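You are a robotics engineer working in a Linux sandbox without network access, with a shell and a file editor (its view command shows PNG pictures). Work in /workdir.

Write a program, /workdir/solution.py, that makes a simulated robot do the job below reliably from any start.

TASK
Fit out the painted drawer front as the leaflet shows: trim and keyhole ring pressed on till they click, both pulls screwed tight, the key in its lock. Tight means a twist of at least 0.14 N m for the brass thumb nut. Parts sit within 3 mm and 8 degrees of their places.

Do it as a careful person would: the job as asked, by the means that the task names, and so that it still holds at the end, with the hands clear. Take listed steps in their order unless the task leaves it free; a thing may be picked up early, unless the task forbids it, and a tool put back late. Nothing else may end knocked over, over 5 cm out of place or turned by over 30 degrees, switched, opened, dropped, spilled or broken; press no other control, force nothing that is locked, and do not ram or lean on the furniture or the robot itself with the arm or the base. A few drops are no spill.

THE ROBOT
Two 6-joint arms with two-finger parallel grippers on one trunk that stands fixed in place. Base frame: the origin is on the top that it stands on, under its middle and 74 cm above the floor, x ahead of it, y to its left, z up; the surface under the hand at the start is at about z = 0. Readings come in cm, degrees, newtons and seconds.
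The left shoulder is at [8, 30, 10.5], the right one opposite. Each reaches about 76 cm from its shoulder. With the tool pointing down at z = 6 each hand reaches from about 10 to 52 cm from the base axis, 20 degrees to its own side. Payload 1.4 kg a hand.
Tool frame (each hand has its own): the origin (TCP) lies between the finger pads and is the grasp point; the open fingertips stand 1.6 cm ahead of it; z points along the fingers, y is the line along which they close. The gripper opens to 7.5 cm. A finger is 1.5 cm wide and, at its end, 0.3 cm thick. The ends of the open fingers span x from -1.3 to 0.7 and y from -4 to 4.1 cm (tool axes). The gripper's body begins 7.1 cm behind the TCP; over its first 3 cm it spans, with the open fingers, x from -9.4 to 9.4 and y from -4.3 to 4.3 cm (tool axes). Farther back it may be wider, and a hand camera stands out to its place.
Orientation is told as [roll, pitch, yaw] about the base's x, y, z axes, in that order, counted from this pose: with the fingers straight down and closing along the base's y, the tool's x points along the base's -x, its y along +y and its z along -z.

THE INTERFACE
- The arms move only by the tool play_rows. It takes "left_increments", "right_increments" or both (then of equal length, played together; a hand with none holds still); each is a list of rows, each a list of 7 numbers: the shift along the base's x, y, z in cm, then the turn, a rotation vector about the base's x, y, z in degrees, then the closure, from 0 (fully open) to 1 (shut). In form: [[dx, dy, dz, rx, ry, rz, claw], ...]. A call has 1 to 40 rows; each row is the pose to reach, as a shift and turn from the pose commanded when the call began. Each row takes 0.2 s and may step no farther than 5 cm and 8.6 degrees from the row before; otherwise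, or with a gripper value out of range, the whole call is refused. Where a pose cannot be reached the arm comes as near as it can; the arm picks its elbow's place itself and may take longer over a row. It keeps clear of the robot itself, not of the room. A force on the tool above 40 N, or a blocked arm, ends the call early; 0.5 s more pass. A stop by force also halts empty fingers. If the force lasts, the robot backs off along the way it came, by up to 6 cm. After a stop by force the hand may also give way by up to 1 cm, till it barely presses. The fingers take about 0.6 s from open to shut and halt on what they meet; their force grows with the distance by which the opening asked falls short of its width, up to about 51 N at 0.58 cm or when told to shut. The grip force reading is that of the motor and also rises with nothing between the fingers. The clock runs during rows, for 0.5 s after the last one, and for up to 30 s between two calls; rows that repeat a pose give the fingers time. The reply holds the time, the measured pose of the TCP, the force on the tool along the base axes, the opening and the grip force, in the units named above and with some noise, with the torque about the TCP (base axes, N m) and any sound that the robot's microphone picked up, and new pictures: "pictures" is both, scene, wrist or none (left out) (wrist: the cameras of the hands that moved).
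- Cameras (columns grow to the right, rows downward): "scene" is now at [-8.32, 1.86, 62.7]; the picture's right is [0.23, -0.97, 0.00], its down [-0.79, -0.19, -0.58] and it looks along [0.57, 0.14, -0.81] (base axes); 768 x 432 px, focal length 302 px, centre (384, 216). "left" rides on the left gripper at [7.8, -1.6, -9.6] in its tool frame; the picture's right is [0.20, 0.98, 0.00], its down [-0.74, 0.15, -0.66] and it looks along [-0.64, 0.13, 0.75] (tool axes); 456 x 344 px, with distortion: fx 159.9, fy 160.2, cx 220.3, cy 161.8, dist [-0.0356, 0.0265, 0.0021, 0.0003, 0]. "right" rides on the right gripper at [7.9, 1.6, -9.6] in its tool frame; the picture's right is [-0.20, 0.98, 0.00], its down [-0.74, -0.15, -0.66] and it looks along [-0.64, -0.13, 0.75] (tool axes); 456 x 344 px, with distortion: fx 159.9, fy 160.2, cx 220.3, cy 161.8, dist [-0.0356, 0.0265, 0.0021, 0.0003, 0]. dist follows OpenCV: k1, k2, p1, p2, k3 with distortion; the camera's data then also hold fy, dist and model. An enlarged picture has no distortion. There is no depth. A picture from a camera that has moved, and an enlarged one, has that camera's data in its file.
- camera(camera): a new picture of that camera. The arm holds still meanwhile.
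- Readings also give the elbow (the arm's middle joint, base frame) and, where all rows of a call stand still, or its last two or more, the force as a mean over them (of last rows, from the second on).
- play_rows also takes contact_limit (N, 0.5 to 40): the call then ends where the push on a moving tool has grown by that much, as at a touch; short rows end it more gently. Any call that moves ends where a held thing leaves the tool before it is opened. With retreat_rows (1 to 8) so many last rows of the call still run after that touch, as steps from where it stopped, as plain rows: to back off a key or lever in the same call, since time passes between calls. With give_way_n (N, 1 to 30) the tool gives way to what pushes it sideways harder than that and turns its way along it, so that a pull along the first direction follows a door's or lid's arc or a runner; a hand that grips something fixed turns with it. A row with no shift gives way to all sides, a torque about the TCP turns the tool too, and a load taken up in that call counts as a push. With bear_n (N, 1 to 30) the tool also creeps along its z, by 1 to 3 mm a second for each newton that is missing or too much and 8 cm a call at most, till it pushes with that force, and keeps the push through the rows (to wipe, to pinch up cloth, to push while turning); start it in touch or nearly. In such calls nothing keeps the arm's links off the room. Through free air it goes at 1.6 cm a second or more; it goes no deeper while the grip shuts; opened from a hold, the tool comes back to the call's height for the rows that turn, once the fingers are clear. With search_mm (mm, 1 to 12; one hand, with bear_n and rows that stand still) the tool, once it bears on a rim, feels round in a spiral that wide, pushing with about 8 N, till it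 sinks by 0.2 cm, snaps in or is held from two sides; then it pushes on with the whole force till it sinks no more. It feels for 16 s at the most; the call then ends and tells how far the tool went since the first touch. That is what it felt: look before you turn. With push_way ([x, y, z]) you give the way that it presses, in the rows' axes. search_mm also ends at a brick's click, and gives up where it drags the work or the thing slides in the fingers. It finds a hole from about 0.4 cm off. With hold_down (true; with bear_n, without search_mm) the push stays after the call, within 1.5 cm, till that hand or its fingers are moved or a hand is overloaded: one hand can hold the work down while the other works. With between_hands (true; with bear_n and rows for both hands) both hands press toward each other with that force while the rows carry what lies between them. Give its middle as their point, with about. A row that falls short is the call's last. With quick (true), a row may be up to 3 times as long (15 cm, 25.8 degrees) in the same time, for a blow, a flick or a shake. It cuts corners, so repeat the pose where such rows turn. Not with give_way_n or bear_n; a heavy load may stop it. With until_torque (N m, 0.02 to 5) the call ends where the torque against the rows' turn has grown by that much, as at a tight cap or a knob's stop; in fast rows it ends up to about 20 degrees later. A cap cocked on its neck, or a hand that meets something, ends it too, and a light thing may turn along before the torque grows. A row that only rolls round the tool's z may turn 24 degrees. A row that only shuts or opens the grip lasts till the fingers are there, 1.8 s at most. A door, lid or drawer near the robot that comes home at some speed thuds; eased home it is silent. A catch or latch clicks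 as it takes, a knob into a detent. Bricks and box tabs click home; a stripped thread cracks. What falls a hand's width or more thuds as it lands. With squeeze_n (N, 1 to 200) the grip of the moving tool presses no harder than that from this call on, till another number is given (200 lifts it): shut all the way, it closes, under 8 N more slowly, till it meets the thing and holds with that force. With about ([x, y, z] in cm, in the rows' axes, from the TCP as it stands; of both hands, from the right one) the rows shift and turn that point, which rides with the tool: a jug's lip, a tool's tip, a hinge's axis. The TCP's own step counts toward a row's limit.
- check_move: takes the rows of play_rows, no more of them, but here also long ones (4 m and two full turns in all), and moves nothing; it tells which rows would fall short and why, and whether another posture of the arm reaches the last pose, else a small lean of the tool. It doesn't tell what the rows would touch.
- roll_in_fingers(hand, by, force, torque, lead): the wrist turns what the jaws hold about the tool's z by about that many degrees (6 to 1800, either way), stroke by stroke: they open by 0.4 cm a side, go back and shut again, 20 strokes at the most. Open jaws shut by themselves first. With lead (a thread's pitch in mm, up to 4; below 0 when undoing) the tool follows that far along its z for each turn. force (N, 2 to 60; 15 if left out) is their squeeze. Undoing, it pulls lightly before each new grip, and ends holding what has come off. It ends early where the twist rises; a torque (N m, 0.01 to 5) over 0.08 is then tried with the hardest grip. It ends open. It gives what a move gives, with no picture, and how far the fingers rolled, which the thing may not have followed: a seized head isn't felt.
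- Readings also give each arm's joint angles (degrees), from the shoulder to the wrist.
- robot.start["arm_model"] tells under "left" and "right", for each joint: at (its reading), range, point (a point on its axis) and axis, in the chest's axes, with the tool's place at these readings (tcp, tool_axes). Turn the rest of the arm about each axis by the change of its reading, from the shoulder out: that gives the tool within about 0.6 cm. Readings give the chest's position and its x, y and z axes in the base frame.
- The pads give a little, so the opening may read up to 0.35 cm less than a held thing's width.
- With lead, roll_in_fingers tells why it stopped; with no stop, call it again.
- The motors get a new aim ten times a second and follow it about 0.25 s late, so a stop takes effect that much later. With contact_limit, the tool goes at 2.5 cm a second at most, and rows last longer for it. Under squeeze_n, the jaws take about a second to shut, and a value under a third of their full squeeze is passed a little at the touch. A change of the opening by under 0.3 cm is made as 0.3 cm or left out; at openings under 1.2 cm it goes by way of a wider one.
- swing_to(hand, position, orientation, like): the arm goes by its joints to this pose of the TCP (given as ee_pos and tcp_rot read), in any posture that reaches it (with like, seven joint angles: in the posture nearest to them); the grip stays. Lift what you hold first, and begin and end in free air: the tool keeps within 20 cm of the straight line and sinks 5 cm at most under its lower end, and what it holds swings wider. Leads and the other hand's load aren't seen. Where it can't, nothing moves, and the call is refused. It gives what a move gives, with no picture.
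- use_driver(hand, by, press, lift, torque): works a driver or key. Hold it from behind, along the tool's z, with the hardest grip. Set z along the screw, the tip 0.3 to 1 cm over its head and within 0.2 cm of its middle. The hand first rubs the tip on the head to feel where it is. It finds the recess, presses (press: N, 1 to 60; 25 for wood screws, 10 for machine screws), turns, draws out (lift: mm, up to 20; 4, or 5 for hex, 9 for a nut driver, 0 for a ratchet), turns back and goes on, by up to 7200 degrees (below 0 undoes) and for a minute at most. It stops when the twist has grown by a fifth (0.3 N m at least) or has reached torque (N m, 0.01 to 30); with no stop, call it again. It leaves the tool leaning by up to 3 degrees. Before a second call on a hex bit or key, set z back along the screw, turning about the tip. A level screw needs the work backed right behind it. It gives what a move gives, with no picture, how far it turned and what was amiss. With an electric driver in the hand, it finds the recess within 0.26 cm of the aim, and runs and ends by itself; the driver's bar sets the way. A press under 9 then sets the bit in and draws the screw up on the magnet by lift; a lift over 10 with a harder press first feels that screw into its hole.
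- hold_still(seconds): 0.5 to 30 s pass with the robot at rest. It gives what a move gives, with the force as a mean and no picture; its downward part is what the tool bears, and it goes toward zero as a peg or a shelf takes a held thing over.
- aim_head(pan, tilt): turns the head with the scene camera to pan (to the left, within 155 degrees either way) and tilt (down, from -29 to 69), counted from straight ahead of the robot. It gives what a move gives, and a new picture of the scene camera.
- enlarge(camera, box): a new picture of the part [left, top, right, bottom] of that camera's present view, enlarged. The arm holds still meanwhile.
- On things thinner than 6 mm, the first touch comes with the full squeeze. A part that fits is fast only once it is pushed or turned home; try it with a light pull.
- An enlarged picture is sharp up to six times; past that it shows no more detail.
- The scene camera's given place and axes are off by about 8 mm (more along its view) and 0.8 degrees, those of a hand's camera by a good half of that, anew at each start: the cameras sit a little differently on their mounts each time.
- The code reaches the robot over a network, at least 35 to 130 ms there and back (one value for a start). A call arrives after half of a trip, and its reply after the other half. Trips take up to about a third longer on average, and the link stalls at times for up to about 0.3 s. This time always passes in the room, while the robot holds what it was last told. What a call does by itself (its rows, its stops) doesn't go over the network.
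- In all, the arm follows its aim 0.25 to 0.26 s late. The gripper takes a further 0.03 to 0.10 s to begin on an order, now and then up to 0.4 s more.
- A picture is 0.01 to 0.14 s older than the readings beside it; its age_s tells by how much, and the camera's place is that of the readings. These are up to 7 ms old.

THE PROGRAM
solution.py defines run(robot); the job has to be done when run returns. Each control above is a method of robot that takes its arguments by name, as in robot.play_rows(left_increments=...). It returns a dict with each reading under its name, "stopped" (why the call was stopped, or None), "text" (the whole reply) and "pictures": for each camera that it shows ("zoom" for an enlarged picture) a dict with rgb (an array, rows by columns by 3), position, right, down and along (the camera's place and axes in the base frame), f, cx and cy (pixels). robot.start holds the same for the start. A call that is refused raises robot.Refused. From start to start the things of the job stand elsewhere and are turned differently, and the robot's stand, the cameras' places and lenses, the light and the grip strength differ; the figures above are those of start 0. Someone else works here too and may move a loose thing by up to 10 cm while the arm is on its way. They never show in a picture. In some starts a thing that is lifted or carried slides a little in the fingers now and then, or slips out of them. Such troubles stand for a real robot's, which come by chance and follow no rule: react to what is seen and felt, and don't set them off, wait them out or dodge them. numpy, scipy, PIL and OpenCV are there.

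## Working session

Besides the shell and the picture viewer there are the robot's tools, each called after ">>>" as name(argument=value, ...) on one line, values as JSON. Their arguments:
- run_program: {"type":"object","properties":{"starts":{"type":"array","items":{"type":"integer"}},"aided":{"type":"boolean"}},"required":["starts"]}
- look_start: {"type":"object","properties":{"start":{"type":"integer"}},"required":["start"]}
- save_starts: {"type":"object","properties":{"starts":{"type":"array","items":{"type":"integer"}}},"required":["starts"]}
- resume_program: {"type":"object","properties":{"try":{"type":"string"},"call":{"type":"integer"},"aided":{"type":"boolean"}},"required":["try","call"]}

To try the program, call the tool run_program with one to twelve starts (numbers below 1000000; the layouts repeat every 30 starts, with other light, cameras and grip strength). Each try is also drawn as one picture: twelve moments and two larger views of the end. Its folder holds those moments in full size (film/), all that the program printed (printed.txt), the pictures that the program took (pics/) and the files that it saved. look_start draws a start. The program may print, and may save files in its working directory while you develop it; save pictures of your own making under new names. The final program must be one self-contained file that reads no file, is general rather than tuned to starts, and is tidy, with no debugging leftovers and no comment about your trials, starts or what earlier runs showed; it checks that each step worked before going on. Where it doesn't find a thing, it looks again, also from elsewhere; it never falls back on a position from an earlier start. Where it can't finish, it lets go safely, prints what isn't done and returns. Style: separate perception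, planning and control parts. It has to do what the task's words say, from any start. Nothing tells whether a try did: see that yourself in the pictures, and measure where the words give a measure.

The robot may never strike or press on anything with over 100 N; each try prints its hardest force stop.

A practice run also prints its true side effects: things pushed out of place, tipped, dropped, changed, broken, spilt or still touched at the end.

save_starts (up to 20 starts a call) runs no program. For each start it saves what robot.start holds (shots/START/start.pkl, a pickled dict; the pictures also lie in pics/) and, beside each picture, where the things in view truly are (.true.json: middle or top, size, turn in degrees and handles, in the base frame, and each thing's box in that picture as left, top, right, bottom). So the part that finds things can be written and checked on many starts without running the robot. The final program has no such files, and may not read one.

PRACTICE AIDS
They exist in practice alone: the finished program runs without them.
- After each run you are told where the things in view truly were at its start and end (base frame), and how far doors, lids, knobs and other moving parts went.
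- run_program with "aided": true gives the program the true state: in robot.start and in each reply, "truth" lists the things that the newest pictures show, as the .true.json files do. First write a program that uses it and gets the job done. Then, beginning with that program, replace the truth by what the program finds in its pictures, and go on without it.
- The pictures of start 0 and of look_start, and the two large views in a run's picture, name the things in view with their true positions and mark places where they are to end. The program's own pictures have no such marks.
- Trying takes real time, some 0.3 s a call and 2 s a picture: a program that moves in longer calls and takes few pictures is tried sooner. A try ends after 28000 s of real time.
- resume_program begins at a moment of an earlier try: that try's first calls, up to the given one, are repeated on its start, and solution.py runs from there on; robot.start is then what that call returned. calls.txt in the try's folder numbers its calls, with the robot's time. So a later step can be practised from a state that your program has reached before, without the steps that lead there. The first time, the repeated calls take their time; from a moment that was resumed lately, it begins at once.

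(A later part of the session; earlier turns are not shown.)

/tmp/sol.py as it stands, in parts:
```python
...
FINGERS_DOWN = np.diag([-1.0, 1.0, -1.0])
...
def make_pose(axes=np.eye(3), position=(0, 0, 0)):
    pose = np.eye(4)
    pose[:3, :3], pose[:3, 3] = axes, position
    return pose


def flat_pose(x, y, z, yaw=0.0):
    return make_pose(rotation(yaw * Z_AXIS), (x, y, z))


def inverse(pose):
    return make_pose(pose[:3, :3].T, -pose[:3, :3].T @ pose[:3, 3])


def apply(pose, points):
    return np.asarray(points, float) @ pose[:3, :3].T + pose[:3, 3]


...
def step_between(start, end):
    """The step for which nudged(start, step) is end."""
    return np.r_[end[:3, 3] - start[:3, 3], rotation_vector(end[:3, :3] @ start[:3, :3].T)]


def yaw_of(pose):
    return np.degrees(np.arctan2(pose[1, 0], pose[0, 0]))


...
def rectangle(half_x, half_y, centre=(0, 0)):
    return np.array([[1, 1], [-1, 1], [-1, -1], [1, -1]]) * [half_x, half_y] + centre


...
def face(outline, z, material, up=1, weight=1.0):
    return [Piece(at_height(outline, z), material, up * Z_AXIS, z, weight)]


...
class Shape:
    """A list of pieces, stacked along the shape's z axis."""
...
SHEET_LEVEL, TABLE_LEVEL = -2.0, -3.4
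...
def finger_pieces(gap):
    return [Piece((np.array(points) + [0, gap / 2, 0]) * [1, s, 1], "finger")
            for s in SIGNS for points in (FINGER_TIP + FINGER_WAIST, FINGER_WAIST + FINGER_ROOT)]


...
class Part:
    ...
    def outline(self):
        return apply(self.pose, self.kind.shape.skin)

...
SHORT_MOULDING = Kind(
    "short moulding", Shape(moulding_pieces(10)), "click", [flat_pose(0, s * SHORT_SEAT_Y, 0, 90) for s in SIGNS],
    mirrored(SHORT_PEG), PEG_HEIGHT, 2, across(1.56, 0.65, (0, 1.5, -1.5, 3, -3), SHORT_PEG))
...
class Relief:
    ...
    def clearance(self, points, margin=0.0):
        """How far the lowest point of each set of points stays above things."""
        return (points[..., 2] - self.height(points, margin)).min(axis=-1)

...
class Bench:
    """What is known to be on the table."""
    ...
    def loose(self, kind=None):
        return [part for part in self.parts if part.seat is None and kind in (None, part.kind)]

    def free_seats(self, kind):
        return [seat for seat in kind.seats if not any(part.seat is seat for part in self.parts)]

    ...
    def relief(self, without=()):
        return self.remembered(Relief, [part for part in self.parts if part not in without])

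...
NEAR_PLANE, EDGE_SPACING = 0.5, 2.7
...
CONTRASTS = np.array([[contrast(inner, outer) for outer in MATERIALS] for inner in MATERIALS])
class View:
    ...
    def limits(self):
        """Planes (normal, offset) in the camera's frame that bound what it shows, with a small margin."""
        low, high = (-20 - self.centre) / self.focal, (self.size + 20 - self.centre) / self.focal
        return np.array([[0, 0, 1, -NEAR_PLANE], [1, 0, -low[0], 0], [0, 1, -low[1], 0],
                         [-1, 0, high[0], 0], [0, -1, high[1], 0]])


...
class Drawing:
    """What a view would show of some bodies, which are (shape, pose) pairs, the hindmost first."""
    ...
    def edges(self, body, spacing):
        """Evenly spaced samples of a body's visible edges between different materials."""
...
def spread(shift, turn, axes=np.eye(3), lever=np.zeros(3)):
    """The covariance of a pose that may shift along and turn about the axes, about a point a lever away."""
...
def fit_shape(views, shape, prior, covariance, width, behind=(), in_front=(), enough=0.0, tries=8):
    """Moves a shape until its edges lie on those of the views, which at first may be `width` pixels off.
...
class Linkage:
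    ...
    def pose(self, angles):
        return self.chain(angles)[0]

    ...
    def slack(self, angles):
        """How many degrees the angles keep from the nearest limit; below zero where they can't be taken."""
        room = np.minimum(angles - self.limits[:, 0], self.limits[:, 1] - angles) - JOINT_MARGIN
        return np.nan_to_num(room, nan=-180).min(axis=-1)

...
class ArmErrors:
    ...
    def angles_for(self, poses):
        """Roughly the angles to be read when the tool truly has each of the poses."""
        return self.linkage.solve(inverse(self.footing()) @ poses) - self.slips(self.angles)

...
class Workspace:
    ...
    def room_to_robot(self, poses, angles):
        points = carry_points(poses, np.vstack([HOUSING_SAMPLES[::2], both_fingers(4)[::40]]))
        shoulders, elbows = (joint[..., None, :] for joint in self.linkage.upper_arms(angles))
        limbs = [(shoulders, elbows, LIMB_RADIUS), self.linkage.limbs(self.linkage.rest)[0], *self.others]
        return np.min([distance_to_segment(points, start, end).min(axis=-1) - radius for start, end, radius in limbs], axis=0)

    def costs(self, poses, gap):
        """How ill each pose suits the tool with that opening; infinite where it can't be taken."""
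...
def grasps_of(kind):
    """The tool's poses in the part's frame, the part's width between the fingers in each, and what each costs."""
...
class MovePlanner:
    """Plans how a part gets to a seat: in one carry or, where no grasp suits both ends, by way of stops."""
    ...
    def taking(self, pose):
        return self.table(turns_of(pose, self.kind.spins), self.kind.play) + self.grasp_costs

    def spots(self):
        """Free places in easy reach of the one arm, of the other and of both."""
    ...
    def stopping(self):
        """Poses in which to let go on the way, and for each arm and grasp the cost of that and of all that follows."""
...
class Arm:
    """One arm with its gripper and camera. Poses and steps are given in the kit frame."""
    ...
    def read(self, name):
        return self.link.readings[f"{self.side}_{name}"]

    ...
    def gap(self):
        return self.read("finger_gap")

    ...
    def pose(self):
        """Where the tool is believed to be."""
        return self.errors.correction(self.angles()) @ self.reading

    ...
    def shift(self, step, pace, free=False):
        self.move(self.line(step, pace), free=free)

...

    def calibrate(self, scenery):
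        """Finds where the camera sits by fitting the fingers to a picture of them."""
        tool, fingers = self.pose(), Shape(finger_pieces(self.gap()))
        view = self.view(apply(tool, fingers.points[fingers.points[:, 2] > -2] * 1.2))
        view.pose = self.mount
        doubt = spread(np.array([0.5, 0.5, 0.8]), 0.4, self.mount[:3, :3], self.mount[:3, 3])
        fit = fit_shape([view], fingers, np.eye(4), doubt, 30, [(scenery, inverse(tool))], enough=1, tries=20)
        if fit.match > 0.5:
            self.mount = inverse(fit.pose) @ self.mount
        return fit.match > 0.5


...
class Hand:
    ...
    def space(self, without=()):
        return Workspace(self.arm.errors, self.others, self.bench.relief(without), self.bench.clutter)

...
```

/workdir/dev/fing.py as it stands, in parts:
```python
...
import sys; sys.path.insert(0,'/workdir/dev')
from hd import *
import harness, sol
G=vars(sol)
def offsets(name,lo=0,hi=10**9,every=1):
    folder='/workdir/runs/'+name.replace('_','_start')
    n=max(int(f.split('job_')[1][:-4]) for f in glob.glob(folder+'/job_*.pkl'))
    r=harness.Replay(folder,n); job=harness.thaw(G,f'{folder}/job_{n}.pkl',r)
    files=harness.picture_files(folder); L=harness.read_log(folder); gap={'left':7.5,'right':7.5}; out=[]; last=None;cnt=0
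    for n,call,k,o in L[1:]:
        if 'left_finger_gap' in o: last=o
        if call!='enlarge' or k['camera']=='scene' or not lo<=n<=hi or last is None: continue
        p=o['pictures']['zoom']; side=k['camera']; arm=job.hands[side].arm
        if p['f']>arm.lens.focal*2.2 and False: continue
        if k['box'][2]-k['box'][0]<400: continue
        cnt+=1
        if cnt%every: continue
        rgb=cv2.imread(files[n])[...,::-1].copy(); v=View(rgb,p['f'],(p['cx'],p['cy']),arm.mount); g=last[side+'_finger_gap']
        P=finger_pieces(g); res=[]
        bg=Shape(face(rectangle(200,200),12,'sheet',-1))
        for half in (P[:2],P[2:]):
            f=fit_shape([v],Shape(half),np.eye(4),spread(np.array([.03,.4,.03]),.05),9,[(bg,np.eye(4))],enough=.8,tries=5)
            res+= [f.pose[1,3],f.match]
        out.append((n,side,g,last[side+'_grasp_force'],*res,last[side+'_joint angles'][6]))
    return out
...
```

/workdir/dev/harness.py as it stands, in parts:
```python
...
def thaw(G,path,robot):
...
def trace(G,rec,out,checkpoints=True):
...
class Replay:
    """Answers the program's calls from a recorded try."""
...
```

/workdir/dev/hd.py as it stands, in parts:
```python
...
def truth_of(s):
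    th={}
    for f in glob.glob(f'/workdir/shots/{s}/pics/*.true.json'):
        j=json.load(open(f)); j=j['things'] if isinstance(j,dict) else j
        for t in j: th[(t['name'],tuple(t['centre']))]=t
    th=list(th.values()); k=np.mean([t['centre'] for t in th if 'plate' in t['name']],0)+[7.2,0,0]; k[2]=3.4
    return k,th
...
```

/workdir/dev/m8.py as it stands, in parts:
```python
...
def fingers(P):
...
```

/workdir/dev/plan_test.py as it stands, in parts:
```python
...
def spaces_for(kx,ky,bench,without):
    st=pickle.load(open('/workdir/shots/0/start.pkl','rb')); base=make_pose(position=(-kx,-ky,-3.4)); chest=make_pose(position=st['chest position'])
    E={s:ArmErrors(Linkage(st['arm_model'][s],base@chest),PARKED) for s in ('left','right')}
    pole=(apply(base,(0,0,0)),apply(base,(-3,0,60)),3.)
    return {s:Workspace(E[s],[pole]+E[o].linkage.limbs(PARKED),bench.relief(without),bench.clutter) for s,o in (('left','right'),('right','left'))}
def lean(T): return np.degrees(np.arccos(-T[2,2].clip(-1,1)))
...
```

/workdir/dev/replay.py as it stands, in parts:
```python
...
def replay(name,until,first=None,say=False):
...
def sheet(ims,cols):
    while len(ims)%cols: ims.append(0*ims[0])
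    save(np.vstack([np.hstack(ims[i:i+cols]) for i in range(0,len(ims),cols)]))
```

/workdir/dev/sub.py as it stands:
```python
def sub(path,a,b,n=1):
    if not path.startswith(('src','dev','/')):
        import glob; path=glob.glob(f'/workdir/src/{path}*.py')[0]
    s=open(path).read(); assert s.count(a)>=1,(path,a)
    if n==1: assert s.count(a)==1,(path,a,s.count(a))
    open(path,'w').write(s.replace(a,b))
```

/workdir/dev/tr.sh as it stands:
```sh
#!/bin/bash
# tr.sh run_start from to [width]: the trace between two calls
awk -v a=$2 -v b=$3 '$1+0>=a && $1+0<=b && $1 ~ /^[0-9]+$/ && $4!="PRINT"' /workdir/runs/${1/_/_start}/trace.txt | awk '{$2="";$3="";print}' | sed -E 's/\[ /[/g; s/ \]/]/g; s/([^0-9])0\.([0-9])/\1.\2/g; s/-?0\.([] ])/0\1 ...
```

```bash
cd /workdir/dev; python3 - <<'E'
from sub import sub
sub('p70','''        tool, fingers = self.pose(), Shape(finger_pieces(self.gap()))
        view = self.view(apply(tool, fingers.points[fingers.points[:, 2] > -2] * 1.2))
        view.pose = self.mount
        doubt = spread(np.array([0.5, 0.5, 0.8]), 0.4, self.mount[:3, :3], self.mount[:3, 3])
        fit = fit_shape([view], fingers, np.eye(4), doubt, 30, [(scenery, inverse(tool))], enough=1, tries=20)
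        if fit.match > 0.5:
            self.mount = inverse(fit.pose) @ self.mount
''','''        fingers = Shape(finger_pieces(self.gap()))
        view = self.view(apply(self.pose(), fingers.points[fingers.points[:, 2] > -2] * 1.2))
        doubt = spread(np.array([0.5, 0.5, 0.8]), 0.4, view.pose[:3, :3], view.pose[:3, 3] - self.pose()[:3, 3])
        fit = fit_shape([view], fingers, self.pose(), doubt, 30, [(scenery, np.eye(4))], enough=1, tries=20)
        if fit.match > 0.5:
            self.mount = inverse(fit.pose) @ view.pose
''')
E
cat > t.py <<'E'
from replay import *
import sol
_f=sol.fit_shape; IM=[]
class Stop(BaseException): pass
_c=sol.Arm.calibrate
def cal(s,sc):
    r=_c(s,sc); print('   mount',s.side,s.mount[:3,3],'rot',step_between(s.given_mount,s.mount)[3:],INFO[0],INFO[1]); raise harness.Done
sol.Arm.calibrate=cal; INFO=[0,0]
def fs(views,shape,*a,**k):
    r=_f(views,shape,*a,**k)
    if len(shape.pieces)==4 and shape.pieces[0].material=='finger':
        behind=a[3]; v=views[0]; g=Drawing(v,behind); e=Drawing(v,[(shape,r.pose)],g).edges(0,EDGE_SPACING)
        INFO[:]=len(e.points),'m%.2f'%r.match
        im=v.rgb.copy()
        for p in e.pixels: im[int(p[1]),int(p[0])]=(255,0,255)
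        IM.append(im)
    return r
sol.fit_shape=fs
for s in (0,1,2,4,5,11,12,14,16,17):
    for l in open(f'../runs/020_start{s}/trace.txt'):
        if ' calibrate ' in l:
            w=l.split(); n=int(w[0]); print(s,' '.join(w[4:]),end='')
            try: replay(f'020_{s}',n)
            except Exception as e: print('  -')
sheet(IM[:6],3)
E
python3 t.py
```

```text
0 left [ 7.73 -1.67 -9.64] m0.96   mount left [ 8.1  -1.87 -9.96] rot [ 0.2  -0.25  0.44] 284 m0.85
0 right [ 7.68 1.71 -9.61] m0.93   mount right [  7.84   1.44 -10.45] rot [ 0.4  -0.27 -0.33] 337 m0.76
1 left [ 8.11 -1.51 -9.7 ] m0.94  -
1 right [ 7.86 1.56 -9.65] m0.93   mount right [ 7.74  1.64 -9.  ] rot [-0.07 -0.32 -0.02] 266 m0.95
2 left [ 8.31 -1.18 -9.61] m0.96  -
2 right [ 7.97 1.41 -9.77] m0.92   mount right [ 7.57  1.19 -9.06] rot [ 0.08 -0.48  0.26] 275 m0.91
4 left [ 8. -1.7 -9.6] m0.97  -
4 right [ 7.51 1.89 -9.45] m0.97   mount right [ 7.36  1.79 -9.13] rot [ 0.02 -0.38  0.01] 272 m0.91
5 left [ 7.76 -1.57 -9.66] m0.00  -
5 left [ 7.57 -1.68 -9.79] m0.96  -
5 right [ 7.81 1.68 -9.65] m0.94  -
11 left [ 7.58 -1.55 -9.87] m0.84  -
11 right [ 7.7 1.64 -9.63] m0.96   mount right [ 7.28  1.37 -8.85] rot [-0.05  0.06 -0.21] 264 m0.92
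12 left [ 8.03 -1.44 -9.67] m0.97   mount left [  8.5   -1.61 -10.34] rot [-0.22 -0.1   0.43] 291 m0.67
12 right [ 8.06 1.82 -8.58] m0.84   mount right [ 8.    1.74 -8.49] rot [-0.22  0.03 -0.08] 253 m0.94
14 left [ 7.64 -1.74 -9.68] m0.95  -
14 right [ 7.9 1.56 -9.64] m0.96   mount right [ 8.1   1.77 -9.56] rot [ 0.25 -0.51 -0.07] 277 m0.93
16 left [ 8.12 -1.73 -9.38] m0.96  -
16 right [ 8.16 1.46 -9.62] m0.89   mount right [ 7.79  1.05 -9.34] rot [ 0.07 -0.29 -0.01] 279 m0.92
17 left [ 7.73 -1.71 -9.71] m0.83  -
17 right [ 7.63 1.69 -9.67] m0.97  -
```

View /workdir/pics/o.png

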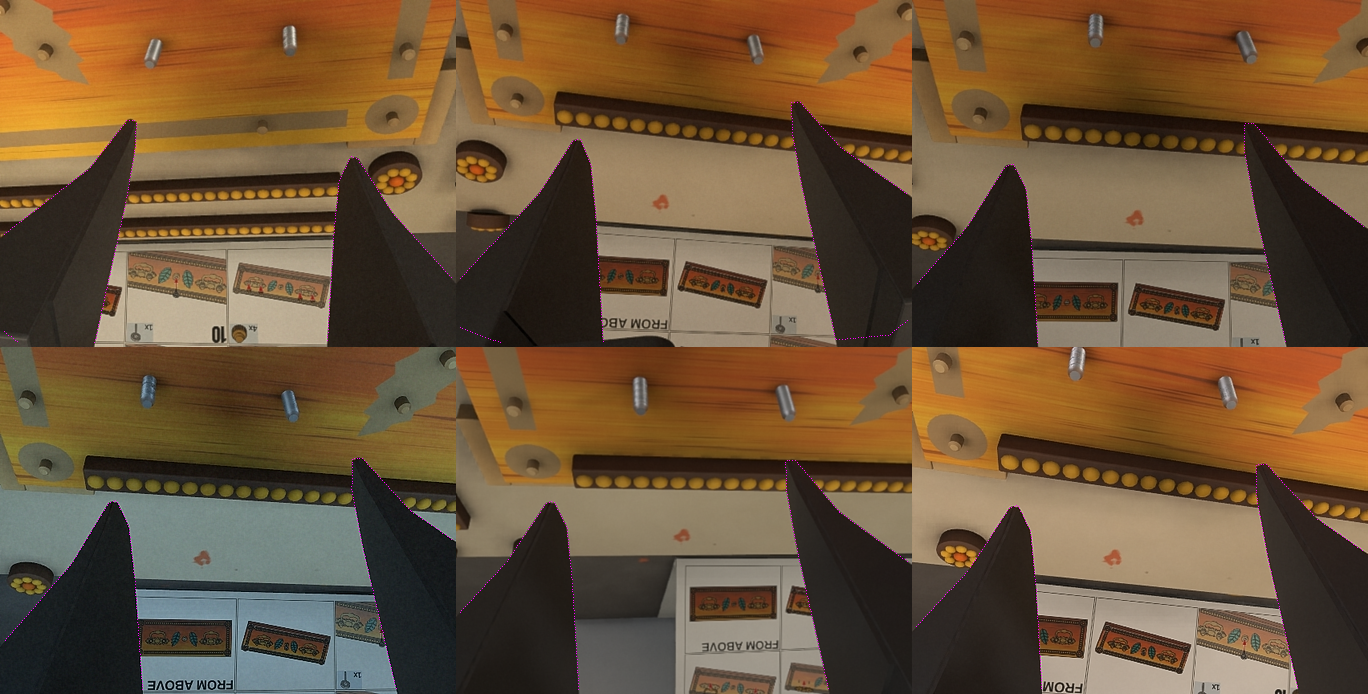

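```bash
cd /workdir/dev; python3 - <<'E'
s=open('fing.py').read()
s=s.replace("from hd import *","from replay import *")
s=s.replace("        bg=Shape(face(rectangle(200,200),12,'sheet',-1))\n","").replace(",[(bg,np.eye(4))]","")
s=s.replace("G=vars(sol)\n","""G=vars(sol); M={}
_c=sol.Arm.calibrate
def cal(s,sc):
    _c(s,sc); M[s.side]=s.mount; raise harness.Done
sol.Arm.calibrate=cal
""")
s=s.replace("    files=harness","""    for l in open(folder+'/trace.txt'):
        if ' calibrate right' in l: replay(name,int(l.split()[0])); job.hands['right'].arm.mount=M['right']
    sol.CONTRASTS[:,0]=sol.CONTRASTS[:,1]
    files=harness""").replace("k['camera']=='scene'","k['camera']!='right'")
open('fing.py','w').write(s)
E
python3 fing.py 020_0 170 1000 7; python3 fing.py 020_14 170 1400 11
```

```text
214 right gap 7.50 g0  0.01(0.64) 0.00(0.64) roll 10  common 0.01
364 right gap 7.50 g0  0.01(0.70) -0.01(0.68) roll -4  common 0.00
413 right gap 4.79 g0  0.00(0.62) -0.01(0.72) roll 17  common -0.00
593 right gap 4.79 g0  -0.01(0.30) -0.00(0.65) roll 13  common -0.00
635 right gap 3.22 g52  -0.01(0.49) 0.01(0.59) roll -8  common -0.00
693 right gap 3.64 g50  -0.01(0.63) 0.01(0.62) roll -40  common -0.00
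720 right gap 4.51 g0  0.01(0.64) -0.01(0.66) roll 63  common -0.00
802 right gap 3.70 g51  -0.01(0.42) -0.00(0.58) roll -45  common -0.01
861 right gap 1.46 g51  0.01(0.67) -0.01(0.56) roll -46  common 0.00
918 right gap 2.07 g51  0.02(0.50) -0.01(0.63) roll -108  common 0.00
953 right gap 3.58 g0  -0.01(0.47) -0.01(0.66) roll -50  common -0.01
978 right gap 2.02 g51  -0.01(0.55) -0.00(0.60) roll -112  common -0.01
270 right gap 3.28 g55  0.01(0.68) -0.01(0.68) roll 106  common -0.00
354 right gap 3.68 g55  0.00(0.65) -0.01(0.60) roll 63  common -0.00
572 right gap 3.68 g55  -0.00(0.45) -0.02(0.65) roll -49  common -0.01
652 right gap 1.48 g55  -0.01(0.72) -0.00(0.66) roll -50  common -0.01
946 right gap 3.36 g0  0.00(0.51) -0.03(0.65) roll -112  common -0.01
999 right gap 2.00 g55  0.04(0.54) -0.02(0.69) roll 55  common 0.01
1049 right gap 3.40 g0  0.00(0.55) -0.01(0.57) roll -109  common -0.00
1115 right gap 2.24 g56  0.02(0.60) -0.02(0.75) roll -10  common 0.00
1151 right gap 2.24 g54  0.02(0.78) -0.02(0.70) roll 52  common -0.00
1187 right gap 2.24 g55  0.01(0.76) -0.02(0.70) roll 52  common -0.00
1253 right gap 7.52 g0  0.01(0.71) -0.01(0.69) roll -7  common -0.00
```

```bash
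cd /workdir
dev/tr.sh 020_0 1 200 200 | grep -v "^[0-9]* *watch\|sink\|wriggle\|press\|set_gap" | tail -32; grep -A22 "survey" runs/020_start0/trace.txt | head -24 | grep -i "short\|nut"
```

```text
156 look loc[.13 -.23 -.09 -.53 -.11 -.31] m.78
160 survey:
160 search_near [-13. 12. -2.]
161 travel left [-14.89 13.26 9.78] y-30 l10 miss [-.31 .12 -.09] 5s
162 look loc[.14 -.23 .09 -.4 -.41 .06] m.74
166 survey:
166 SETBACK the short moulding can't be taken where it lies
166 BACK OFF left F[-1.3 1.2 -1.6] M[.01 .06 -.07] gap7.48 g.0 s[-.03 -.02 -.01]
168 search_near [21. -12. -2.]
169 travel left [-3.63 46.83 17.64] y47 l25 miss [.08 -.36 .02] 5s
170 travel right [1.32 -14.64 9.01] y20 l10 miss [-.22 -.1 .15] 4s
171 calibrate right [7.68 1.71 -9.61] m.93
172 look loc[-.38 .15 .73 -.46 -1.32 1.74] m.85
173 travel right [17.33 -13.97 9.3] y30 l20 miss [-.11 .08 -.04] 2s
174 look loc[.07 .17 -.13 -.37 -.04 .28] m.96
178 survey:
178 search_near [0 -12. -2.]
179 travel right [-1.48 -12.79 9.8] y30 l10 miss [.37 .26 -.07] 3s
180 look loc[.07 .14 -.03 .1 -.02 -.08] m.78
184 survey:
184 search_near [-13. -12. -2.]
185 travel right [-14.05 -14.05 9.81] y59 l10 miss [.01 -.19 -.03] 3s
186 look loc[.11 .56 -.12 .14 -.32 .2] m.78
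190 survey:
190 search_near [15. -28. -2.]
191 travel right [12.4 -28.15 9.85] y0 l10 miss [-.36 -.07 -.01] 4s
192 look loc[-.17 -.37 .03 -.16 .11 -.07] m.79
196 survey:
196 search_near [-12. -36. -2.]
197 travel right [-3.66 -51.31 18.22] y-42 l26 miss [.36 -.01 .08] 4s
199 travel left [-11.8 -28.19 7.41] y-90 l40 miss [.19 .13 .26] 10s
200 look loc[.29 .31 -.31 .81 -.54 .38] m.93
       short moulding [-14.57 -22.49  -3.37] y-170 t1 q0.97 
       short moulding [10.89 29.06 -2.07] y-90 t1 q0.95 
       thumb nut [15.45 33.59 -2.13] y-152 t1 q0.87 
       thumb nut [ 15.46 -33.58  -2.13] y152 t1 q0.86 
       thumb nut [-1.7  43.58 -1.85] y-119 t124 q0.85 
       thumb nut [ 15.46 -39.11  -2.13] y137 t1 q0.82 
```

```bash
cd /workdir; dev/tr.sh 020_12 110 185 200 | head -50
```

```text
112 watch loc[-.01 .02 -.02 .02 0 .07] m.89 dH [.02 .01 -.03 -.1 -.2 -.07] m.86/.00 err [.03 .02 .92 -.07 -.28 .21]
113 sink [-.01 .05 .28 -.17 -.3 .19] F[-.1 -.4 1.1] M[-.01 0 -.04] gap1.52 g51.0 s[.03 -.05 -.27]
114 wriggle [.06 .04 -.23 -.18 .2 -.03] F[-1.5 -1.3 5.6] M[-.02 .01 .02] gap1.52 g50.4 s[-.02 -.07 -.64]
116 watch loc[-.02 -.06 .05 -.03 -.07 -.03] m.89 dH [-.03 -.01 .03 .01 .2 .06] m.81/.00 err [.02 0 .12 -.36 0 .15]
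121 press 31 clicked False [-.27 .09 -.55] F[-1.5 .1 30.2] M[.26 .28 .06] gap1.52 g51.3 s[.24 -.1 -3.36]
123 HEARD snap
123 set_gap 2.36 [-.22 22.07 2.16] y0 l9 F[-.4 -.6 1.6] M[-.03 0 .02] gap2.33 g.1 s[-.03 -.05 -.01]
126 measure loc[-.02 -.19 .06 -.21 -.06 .09] m.90 -> short moulding [.02 22.12 -.05] y-90 t1 q.84 d [.02 .02 -.05 .91 -.23 .18]
126 ===== short moulding cpu 15 rss 205
126 plan short moulding [-12.16 -29.43 -3.38] y177 t1 q.71 right cost 55.1 take [-12.08 -27.71 -1.59] y87 l15 -> seat [0 -22.1 0] y90 t0 [1.72 -22.1 1.78] y0 l15 .1s
127 travel left [-4.16 48.24 18.43] y46 l27 miss [.23 .34 .24] 3s
128 travel right [1.39 -14.71 8.87] y20 l10 miss [-.15 -.17 .01] 4s
129 calibrate right [8.06 1.82 -8.58] m.84
130 look loc[1.29 -.22 -.32 -.15 1.13 .84] m.89
131 travel right [-11.89 -27.61 3.3] y86 l14 miss [.16 .1 -.13] 3s
133 measure loc[.21 .04 -.45 -.09 -.35 -.28] m.90 -> short moulding [-12.18 -29.4 -3.36] y177 t1 q.95 d [-.02 .03 .02 -.42 1.68 -.01]
133 plan short moulding [-12.18 -29.4 -3.35] y177 t1 q.95 right cost 53.4 take [-12.05 -27.67 -1.58] y87 l15 -> seat [0 -22.1 0] y90 t0 [1.72 -22.1 1.78] y0 l15 .1s
136 measure loc[.03 .05 -.06 .11 -.11 .32] m.92 -> short moulding [-12.16 -29.38 -3.38] y177 t1 q.94 d [.02 .02 -.03 .26 -.1 0]
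140 HEARD None 2 (right hand): the force on the tool passed its limit at 40 N (the readings are from after the stop); the commanded pose is now the me
140 set_gap .00 [-10.89 -28.34 -.18] y87 l18 F[.1 0 .8] M[-.02 .01 0] gap.0 g.0 s[0 0 0]
140 SETBACK the fingers have missed the short moulding
140 BACK OFF right F[.1 0 .8] M[-.02 .01 0] gap.0 g.0 s[0 0 0]
141 set_gap 1.00 [-10.92 -28.17 -.5] y87 l17 F[-.6 -1.3 1.] M[.02 -.02 .03] gap1.0 g.1 s[.02 -.18 .33]
143 travel right [-4.21 -50.69 17.] y-44 l24 miss [-.35 .25 .08] 5s
150 overview m.82 [1776 681]
150 survey:
150 plan short moulding [-12.05 -29.43 -3.39] y177 t1 q.71 right cost 55.1 take [-11.97 -27.71 -1.61] y87 l15 -> seat [0 -22.1 0] y90 t0 [1.72 -22.1 1.78] y0 l15 .1s
151 travel right [-11.36 -27.14 3.31] y85 l14 miss [.19 .15 .02] 8s
153 measure loc[.03 -.02 -.05 -.2 -.22 -.2] m.90 -> short moulding [-12.04 -29.42 -3.39] y177 t1 q.95 d [.01 .02 -.01 -.35 1.81 .06]
153 plan short moulding [-12.04 -29.42 -3.34] y177 t1 q.95 right cost 53.1 take [-11.91 -27.82 -1.6] y87 l8 -> seat [0 -22.1 0] y90 t0 [1.59 -22.1 1.75] y0 l8 .1s
156 measure loc[.06 .07 -.01 .15 -.16 .31] m.93 -> short moulding [-12.02 -29.32 -3.47] y177 t1 q.92 d [.02 .1 -.13 .85 -.04 .04]
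160 HEARD None 2 (right hand): the force on the tool passed its limit at 42 N (the readings are from after the stop); the commanded pose is now the me
160 SETBACK 2 (right hand): the force on the tool passed its limit at 42 N (the readings are from after the stop); the commanded pose is now the measured one
160 BACK OFF right F[-.8 -1. .8] M[-.01 .02 .03] gap3.0 g.1 s[0 0 0]
161 set_gap 4.00 [-12.22 -28.06 -.56] y86 l8 F[-.5 .7 4.] M[0 -.08 -.02] gap4.0 g.0 s[-.25 -.31 .22]
162 plan short moulding [-12.02 -29.32 -3.35] y177 t1 q.95 right cost 52.9 take [-11.89 -27.74 -1.59] y87 l7 -> seat [0 -22.1 0] y90 t0 [1.59 -22.1 1.75] y0 l8 .1s
163 travel right [-11.89 -27.72 3.45] y87 l7 miss [0 .04 .05] 1s
165 measure loc[-.01 -.02 -.02 -.06 -.18 -.04] m.90 -> short moulding [-11.99 -29.38 -3.39] y177 t2 q.88 d [.02 -.07 -.04 -1.39 -2.58 -.07]
165 plan short moulding [-11.99 -29.38 -3.3] y177 t2 q.88 right cost 53.4 take [-11.94 -27.63 -1.55] y86 l16 -> seat [0 -22.1 0] y90 t0 [1.72 -22.1 1.78] y0 l15 .1s
168 measure loc[-.01 -.02 -.06 .13 .02 -.11] m.93 -> short moulding [-12. -29.39 -3.43] y177 t0 q.94 d [-.01 0 -.12 .98 1.79 .01]
171 HEARD None 2 (right hand): the force on the tool passed its limit at 42 N (the readings are from after the stop); the commanded pose is now the me
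171 SETBACK 2 (right hand): the force on the tool passed its limit at 42 N (the readings are from after the stop); the commanded pose is now the measured one
171 BACK OFF right F[-1. .4 .4] M[-.02 0 -.01] gap3.0 g.1 s[0 0 0]
172 set_gap 4.00 [-12.03 -27.85 -.52] y87 l16 F[-1.1 1.7 4.4] M[.02 -.06 .01] gap4.0 g.0 s[-.18 -.21 .22]
173 plan short moulding [-12. -29.39 -3.39] y177 t0 q.88 right cost 52.8 take [-11.9 -27.8 -1.64] y87 l8 -> seat [0 -22.1 0] y90 t0 [1.59 -22.1 1.75] y0 l8 .1s
174 travel right [-11.92 -27.69 3.55] y87 l8 miss [.08 .2 .17] 1s
176 measure loc[0 .01 .03 -.08 -.15 .28] m.91 -> short moulding [-12.02 -29.37 -3.44] y177 t1 q.94 d [-.02 .02 -.05 -.09 .7 0]
176 plan short moulding [-12.02 -29.37 -3.37] y177 t1 q.94 right cost 52.7 take [-11.9 -27.78 -1.62] y87 l8 -> seat [0 -22.1 0] y90 t0 [1.59 -22.1 1.75] y0 l8 .1s
179 measure loc[.04 .03 -.01 .07 -.01 .1] m.93 -> short moulding [-12. -29.32 -3.49] y177 t1 q.92 d [.02 .05 -.12 .5 -.31 .05]
183 set_gap .00 [-10.85 -28.05 -.99] y87 l9 F[-2.6 4.3 31.] M[.21 .05 -.03] gap.0 g38.1 s[-1.3 .05 .05]
```

```bash
cd /workdir/dev; cat odd_test.py plan_test.py | head -60; cat > t.py <<'E'
from hd import *
for s in range(20):
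    k,th=truth_of(s); out=[]
    for t in th:
        c=np.array(t['centre'])-k
        if any(w in t['name'] for w in ('mould','rosette','leaf ','ring','nut')) and (c[2]<-2.0 or t.get('tilt',0)>3 or t.get('tilt_deg',0)>3): out.append(f"{t['name'][:12]} {c.round(1)} y{t.get('turn',t.get('yaw'))}")
    print(s,k[:2].round(1),out)
print(th[3])
E
python3 t.py
```

```text
import sys; sys.path.insert(0,'/workdir/dev')
from plan_test import *
def scan(kx,ky,kind,places,tilts,yaws=range(0,360,30)):
    b=Bench(); b.parts=[]; b.leaflet=moved(leaflet_pieces(),flat_pose(24.7,0,TABLE_LEVEL))
    for p in nominal():
        if LEAFLET_ORDER.index(p.kind)<LEAFLET_ORDER.index(kind): p.seat=p.pose=b.free_seats(p.kind)[0]
        if p.kind is not kind: b.parts.append(p)
    sp=spaces_for(kx,ky,b,[]); t=time.time(); pl=MovePlanner(kind,b.free_seats(kind),sp); H={s:x.linkage.pose(PARKED) for s,x in sp.items()}
    for x,y in places:
        for tilt in tilts:
            z=float(b.relief().height(np.array([x,y,0.]))); out=[]
            for yaw in (yaws if tilt%180 else [0]):
                P=lay(kind,x,y,z,yaw,tilt); P=shifted(P,np.r_[(np.array([x,y,0])-Part(kind,P).middle())[:2],0])
                m=pl.best(P,H); out.append(f"{m.cost:.0f}"+('' if not np.isfinite(m.cost) else ('s' if m.seat is not None else f"t{tilt_of(m.goal):.0f}")+f"l{lean(m.tool()):.0f}"))
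            print(kx,ky,kind.name[:5],(x,y),tilt,' '.join(out))
if __name__=='__main__':
    for kx,ky in ((29.2,22),(29.2,12)): scan(kx,ky,NUT,[(0,45),(15,45),(22,45),(27.6,43.5),(24.7,27)],(0,90,120))
import sys; sys.path.insert(0,'/workdir/dev')
from hd import *
NAMES={'long moulding':LONG_MOULDING,'short moulding':SHORT_MOULDING,'corner rosette':ROSETTE,'left carved leaf':LEAVES[0],'right carved leaf':LEAVES[1],'brass back plate':PLATE,'brass bail pull':BAIL,'brass thumb nut':NUT,'drawer key':KEY}
def nominal():
    P=[Part(LONG_MOULDING,flat_pose(x,0,-2)) for x in (14.6,19.4)]
    for s in (1,-1):
        P+=[Part(SHORT_MOULDING,flat_pose(10.8,s*29,-2,90)),Part(ROSETTE,flat_pose(19.3,s*25,-2)),Part(ROSETTE,flat_pose(20.1,s*31.5,-2)),Part(LEAVES[s<0],flat_pose(8.15,s*38.5,-2)),
            Part(PLATE,flat_pose(-7.2,s*34.5,-1.2)),Part(BAIL,flat_pose(1.05,s*33.5,-1.55)),Part(NUT,flat_pose(15.3,s*33.5,-2)),Part(NUT,flat_pose(15.3,s*39,-2))]
    return P+[Part(RING,flat_pose(20.2,38.45,-2)),Part(KEY,KEY_IN_HOLDER)]
def lay(kind,x,y,z,yaw,tilt):
    ax=rotation(yaw*Z_AXIS)@rotation(tilt*Y_AXIS); return make_pose(ax,(x,y,z-(kind.shape.points@ax[2]).min()))
def spaces_for(kx,ky,bench,without):
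    st=pickle.load(open('/workdir/shots/0/start.pkl','rb')); base=make_pose(position=(-kx,-ky,-3.4)); chest=make_pose(position=st['chest position'])
    E={s:ArmErrors(Linkage(st['arm_model'][s],base@chest),PARKED) for s in ('left','right')}
    pole=(apply(base,(0,0,0)),apply(base,(-3,0,60)),3.)
    return {s:Workspace(E[s],[pole]+E[o].linkage.limbs(PARKED),bench.relief(without),bench.clutter) for s,o in (('left','right'),('right','left'))}
def lean(T): return np.degrees(np.arccos(-T[2,2].clip(-1,1)))
def whole(kx,ky,edit=None,only=None):
    b=Bench(); b.parts=nominal()
    if edit: edit(b)
    out=[]
    for kind in LEAFLET_ORDER:
        for part in b.loose(kind):
            if only and kind not in only: part.seat=part.pose=b.free_seats(kind)[0]; continue
            line=f'{kind.name[:6]}'
            for n in range(5):
                t=time.time(); sp=spaces_for(kx,ky,b,[part]); pl=MovePlanner(kind,b.free_seats(kind),sp); m=pl.best(part.pose,{s:x.linkage.pose(PARKED) for s,x in sp.items()})
                line+=f' {m.side[0]}{m.cost:.0f}({lean(m.tool()):.0f}>{lean(m.goal@m.grasp):.0f})'
                if not np.isfinite(m.cost): line+=' FAIL'; break
                if m.seat is not None: break
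                line+=f'@{m.goal[:3,3].round(0).astype(int).tolist()}t{tilt_of(m.goal):.0f} {time.time()-t:.1f}s'
                part.pose=m.goal if tilt_of(m.goal)>80 or kind.spins==1 else flat_pose(*m.goal[:2,3],apply(m.goal,kind.shape.points)[:,2].min()-.1)
            part.seat=part.pose=m.seat if m.seat is not None else b.free_seats(kind)[0]; out.append(line)
    print(kx,ky,' | '.join(out))
if __name__=='__main__':
    for kx,ky in ((29.2,2),(29.2,22),(29.2,-18),(24.2,12),(29.2,12)): whole(kx,ky)
0 [29.2  2. ] ['brass thumb  [-1.3 44.6 -2.3] y173.0', 'short mouldi [-14.6 -22.5  -2.7] y-170.0']
1 [29.2 17. ] ['brass thumb  [23.6 26.6 -2.2] y-164.0', 'brass thumb  [20.5 45.6 -2.4] y36.0']
2 [24.2  7. ] ['brass thumb  [14.6 44.6 -2.3] y3.0']
3 [29.2 12. ] ['brass thumb  [15.1 43.2 -2.2] y-101.0']
4 [29.2 22. ] ['brass thumb  [17.6 45.  -2.5] y-121.0']
5 [ 29.2 -18. ] ['brass thumb  [24.9 44.6 -2.3] y-164.0', 'brass thumb  [ 0.6 43.4 -2.2] y51.0', 'short mouldi [-13.8 -36.7  -2. ] y146.0']
6 [29.2 22. ] ['brass thumb  [19.9 43.2 -2.2] y153.0']
7 [29.2 12. ] ['brass thumb  [24.7 26.8 -2.3] y-93.0']
8 [29.2  2. ] ['brass thumb  [21.  43.3 -2.2] y27.0']
9 [24.2  7. ] ['brass thumb  [20.1 43.2 -2.2] y-65.0']
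10 [24.2 12. ] ['brass thumb  [22.3 43.4 -2.3] y169.0']
11 [29.2 17. ] ['corner roset [26.9 25.8 -2.7] y139.0', 'brass thumb  [27.6 43.1 -2.5] y-91.0', 'brass thumb  [15.1 43.3 -2.2] y-10.0']
12 [29.2  2. ] ['brass thumb  [ 1.8 47.4 -2.4] y-166.0', 'short mouldi [-12.2 -29.4  -2.7] y177.0']
13 [29.2 12. ] ['brass thumb  [ 1.  45.  -2.5] y16.0']
14 [29.2  2. ] ['brass thumb  [18.6 44.7 -2.3] y1.0', 'corner roset [ 23.4 -32.   -1.9] y164.0']
15 [29.2  2. ] ['corner roset [20.3 42.9 -1.8] y-109.0', 'short mouldi [-14.5 -16.6  -2.7] y177.0']
16 [29.2 12. ] ['corner roset [23.2 42.2 -1.8] y95.0', 'brass thumb  [-0.9 45.5 -2.5] y-134.0', 'corner roset [ 20.9 -43.   -1.8] y56.0']
17 [29.2 22. ] ['brass thumb  [22.5 44.5 -2.3] y-180.0', 'short mouldi [-16.7 -30.1  -2.7] y94.0']
18 [24.2 12. ] ['brass thumb  [-0.9 45.  -2.5] y28.0']
19 [29.2 17. ] []
{'name': 'brass bail pull', 'centre': [28.1, -16.5, 2.2], 'size': [8.7, 5.9, 1.6], 'yaw': -90.0, 'tilt': 0, 'foot_top_z': [1.4, 3.0]}
```

```bash
cd /workdir/dev; cat > t.py <<'E'
from odd_test import *
b=Bench(); b.parts=[]
def show(kx,ky,x,y,yaw):
    sp=spaces_for(kx,ky,b,[]); P=flat_pose(x,y,TABLE_LEVEL,yaw); G,W,C=grasps_of(SHORT_MOULDING); T=P@G
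    for s,w in sp.items():
        A=w.errors.angles_for(T); sl=w.linkage.slack(A); rr=w.room_to_robot(T,np.nan_to_num(A)); c=w.costs(T,2.96)+C
        i=np.argsort(-np.minimum(sl,3*rr))[:6:2]
        print(s,'best cost %.1f'%c.min())
        for j in i: print('   y%.0f l%.0f'%(yaw_of(T[j]@make_pose(FINGERS_DOWN)),lean(T[j])),A[j].round(),'slack %.0f room %.1f'%(sl[j],rr[j]),'c %.0f'%c[j])
print(spaces_for(29.2,2,b,[])['right'].linkage.limits.T)
for a in ((29.2,2,-14.6,-22.5,-170),(29.2,2,-12.2,-29.4,177),(29.2,2,-14.5,-16.6,177),(29.2,22,-16.7,-30.1,94)): print(a); show(*a)
E
python3 t.py
```

```text
[[-148.  -88.    2.  -88.    2. -118.]
 [ 173.  118.  175.   88.  178.  118.]]
(29.2, 2, -14.6, -22.5, -170)
left best cost 3.3
   y-80 l45 [ 80.  22. 113.  -0.  90.   0.] slack 54 room 7.2 c 18
   y-80 l45 [ 80.  24. 109.   2.  90.   0.] slack 58 room 6.2 c 14
   y-80 l38 [ 80.  26. 103.  14.  90.   0.] slack 64 room 6.0 c 11
right best cost 4.8
   y100 l45 [ 79.  30. 118.  75. 105. -15.] slack 10 room 3.3 c inf
   y100 l38 [ 78.  23. 122.  71. 103. -18.] slack 14 room 3.2 c 13
   y100 l30 [ 77.  15. 125.  67. 101. -20.] slack 18 room 2.9 c 14
(29.2, 2, -12.2, -29.4, 177)
left best cost 64.2
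   y-93 l45 [ 75.  37.  89.  11.  78. -13.] slack 71 room 3.9 c inf
   y-93 l45 [ 76.  40.  84.  13.  78. -12.] slack 71 room 2.8 c inf
   y-93 l38 [ 76.  42.  76.  25.  80. -13.] slack 60 room 2.6 c inf
right best cost 53.7
   y87 l23 [ 54.  -0. 139.  61. 102. -31.] slack 24 room 2.3 c 60
   y87 l15 [ 51.  -9. 141.  59.  99. -35.] slack 26 room 2.3 c 63
   y87 l23 [ 52.  -3. 142.  60. 103. -33.] slack 25 room 2.2 c 54
(29.2, 2, -14.5, -16.6, 177)
left best cost 0.1
   y-93 l30 [ 77.  22. 104.  25.  82. -14.] slack 60 room 9.7 c 9
   y-93 l45 [ 76.  20. 115.   1.  78. -12.] slack 52 room 9.6 c inf
   y-93 l38 [ 76.  21. 110.  13.  80. -13.] slack 57 room 9.6 c 9
right best cost 0.2
   y87 l15 [ 71.  14. 118.  63.  94. -15.] slack 22 room 5.8 c 13
   y87 l23 [ 72.  21. 113.  68.  96. -14.] slack 17 room 6.2 c 8
   y87 l23 [ 71.  18. 116.  67.  96. -14.] slack 18 room 5.3 c 8
(29.2, 22, -16.7, -30.1, 94)
left best cost 0.2
   y4 l15 [64. 38. 83. 65. 76. 67.] slack 20 room 7.6 c 8
   y4 l23 [65. 38. 85. 65. 69. 68.] slack 20 room 6.5 c 1
   y4 l8 [67. 34. 86. 62. 83. 71.] slack 23 room 6.4 c 7
right best cost 0.1
   y4 l23 [ 50.  17. 117.  62.  74.  44.] slack 23 room 7.8 c 8
   y4 l23 [ 51.  18. 118.  61.  74.  44.] slack 24 room 7.7 c 3
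   y4 l23 [ 48.  20. 115.  62.  74.  42.] slack 23 room 9.0 c 9
```

View /workdir/start0/pics/000_scene.png

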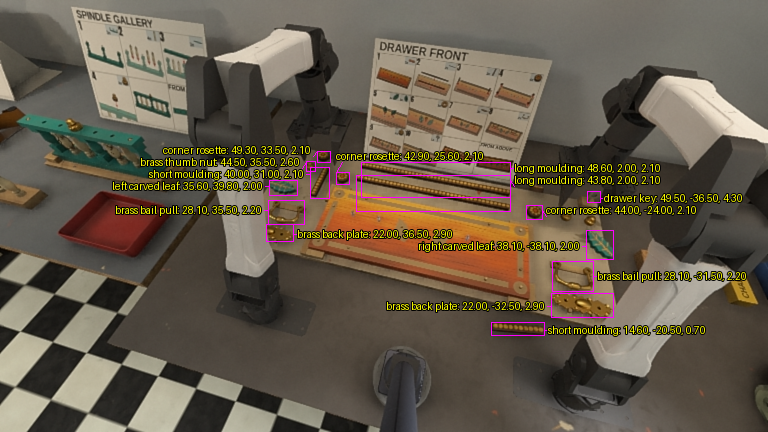

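```bash
cd /workdir; dev/tr.sh 020_0 79 112 200 | grep "plan\|SETB\|====" ; cd dev; cat > t.py <<'E'
from replay import *
folder='/workdir/runs/020_start0'; r=harness.Replay(folder,110); job=harness.thaw(G,folder+'/job_110.pkl',r)
part=job.bench.loose(SHORT_MOULDING)[0]; print(part.pose[:3,3],[s[:3,3] for s in job.bench.free_seats(part.kind)])
spaces={s:h.space([part]) for s,h in job.hands.items()}
pl=MovePlanner(part.kind,job.bench.free_seats(part.kind),spaces)
print(pl.taking(part.pose).min(axis=(1,2)),pl.seating.min(axis=(1,2)))
print(pl.spots(),pl.stopping[1].min(axis=(1,2)))
print([ (s,job.hands[s].others) for s in job.hands][0])
print(job.bench.relief([part]).clearance(part.outline()))
E
python3 t.py
```

```text
79 ===== short moulding cpu 12 rss 195
79 plan short moulding [-14.57 -22.49 -3.36] y-170 t1 q.71 left cost 8.0 take [-14.93 -20.59 -1.52] y-81 l22 -> seat [0 22.1 0] y-90 t0 [-1.95 22.1 1.83] y-0 l22 .1s
82 plan short moulding [-14.32 -22.82 -3.34] y-170 t1 q.93 left cost 6.5 take [-14.63 -20.88 -1.54] y-80 l23 -> seat [0 22.1 0] y-90 t0 [-1.95 22.1 1.83] y-0 l22 .0s
110 ===== short moulding cpu 15 rss 195
110 SETBACK the short moulding can't be taken where it lies
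[10.89 29.06 -2.07] [array([  0. , -22.1,   0. ])]
[0.38  inf] [ 3.62 -0.  ]Traceback (most recent call last):
  File "/workdir/dev/t.py", line 7, in <module>
    print(pl.spots(),pl.stopping[1].min(axis=(1,2)))
                     ~~~~~~~~~~~~~~~~~~^^^^^^^^^^^^
    return umr_minimum(a, axis, None, out, keepdims, initial, where)
ValueError: zero-size array to reduction operation minimum which has no identity
```

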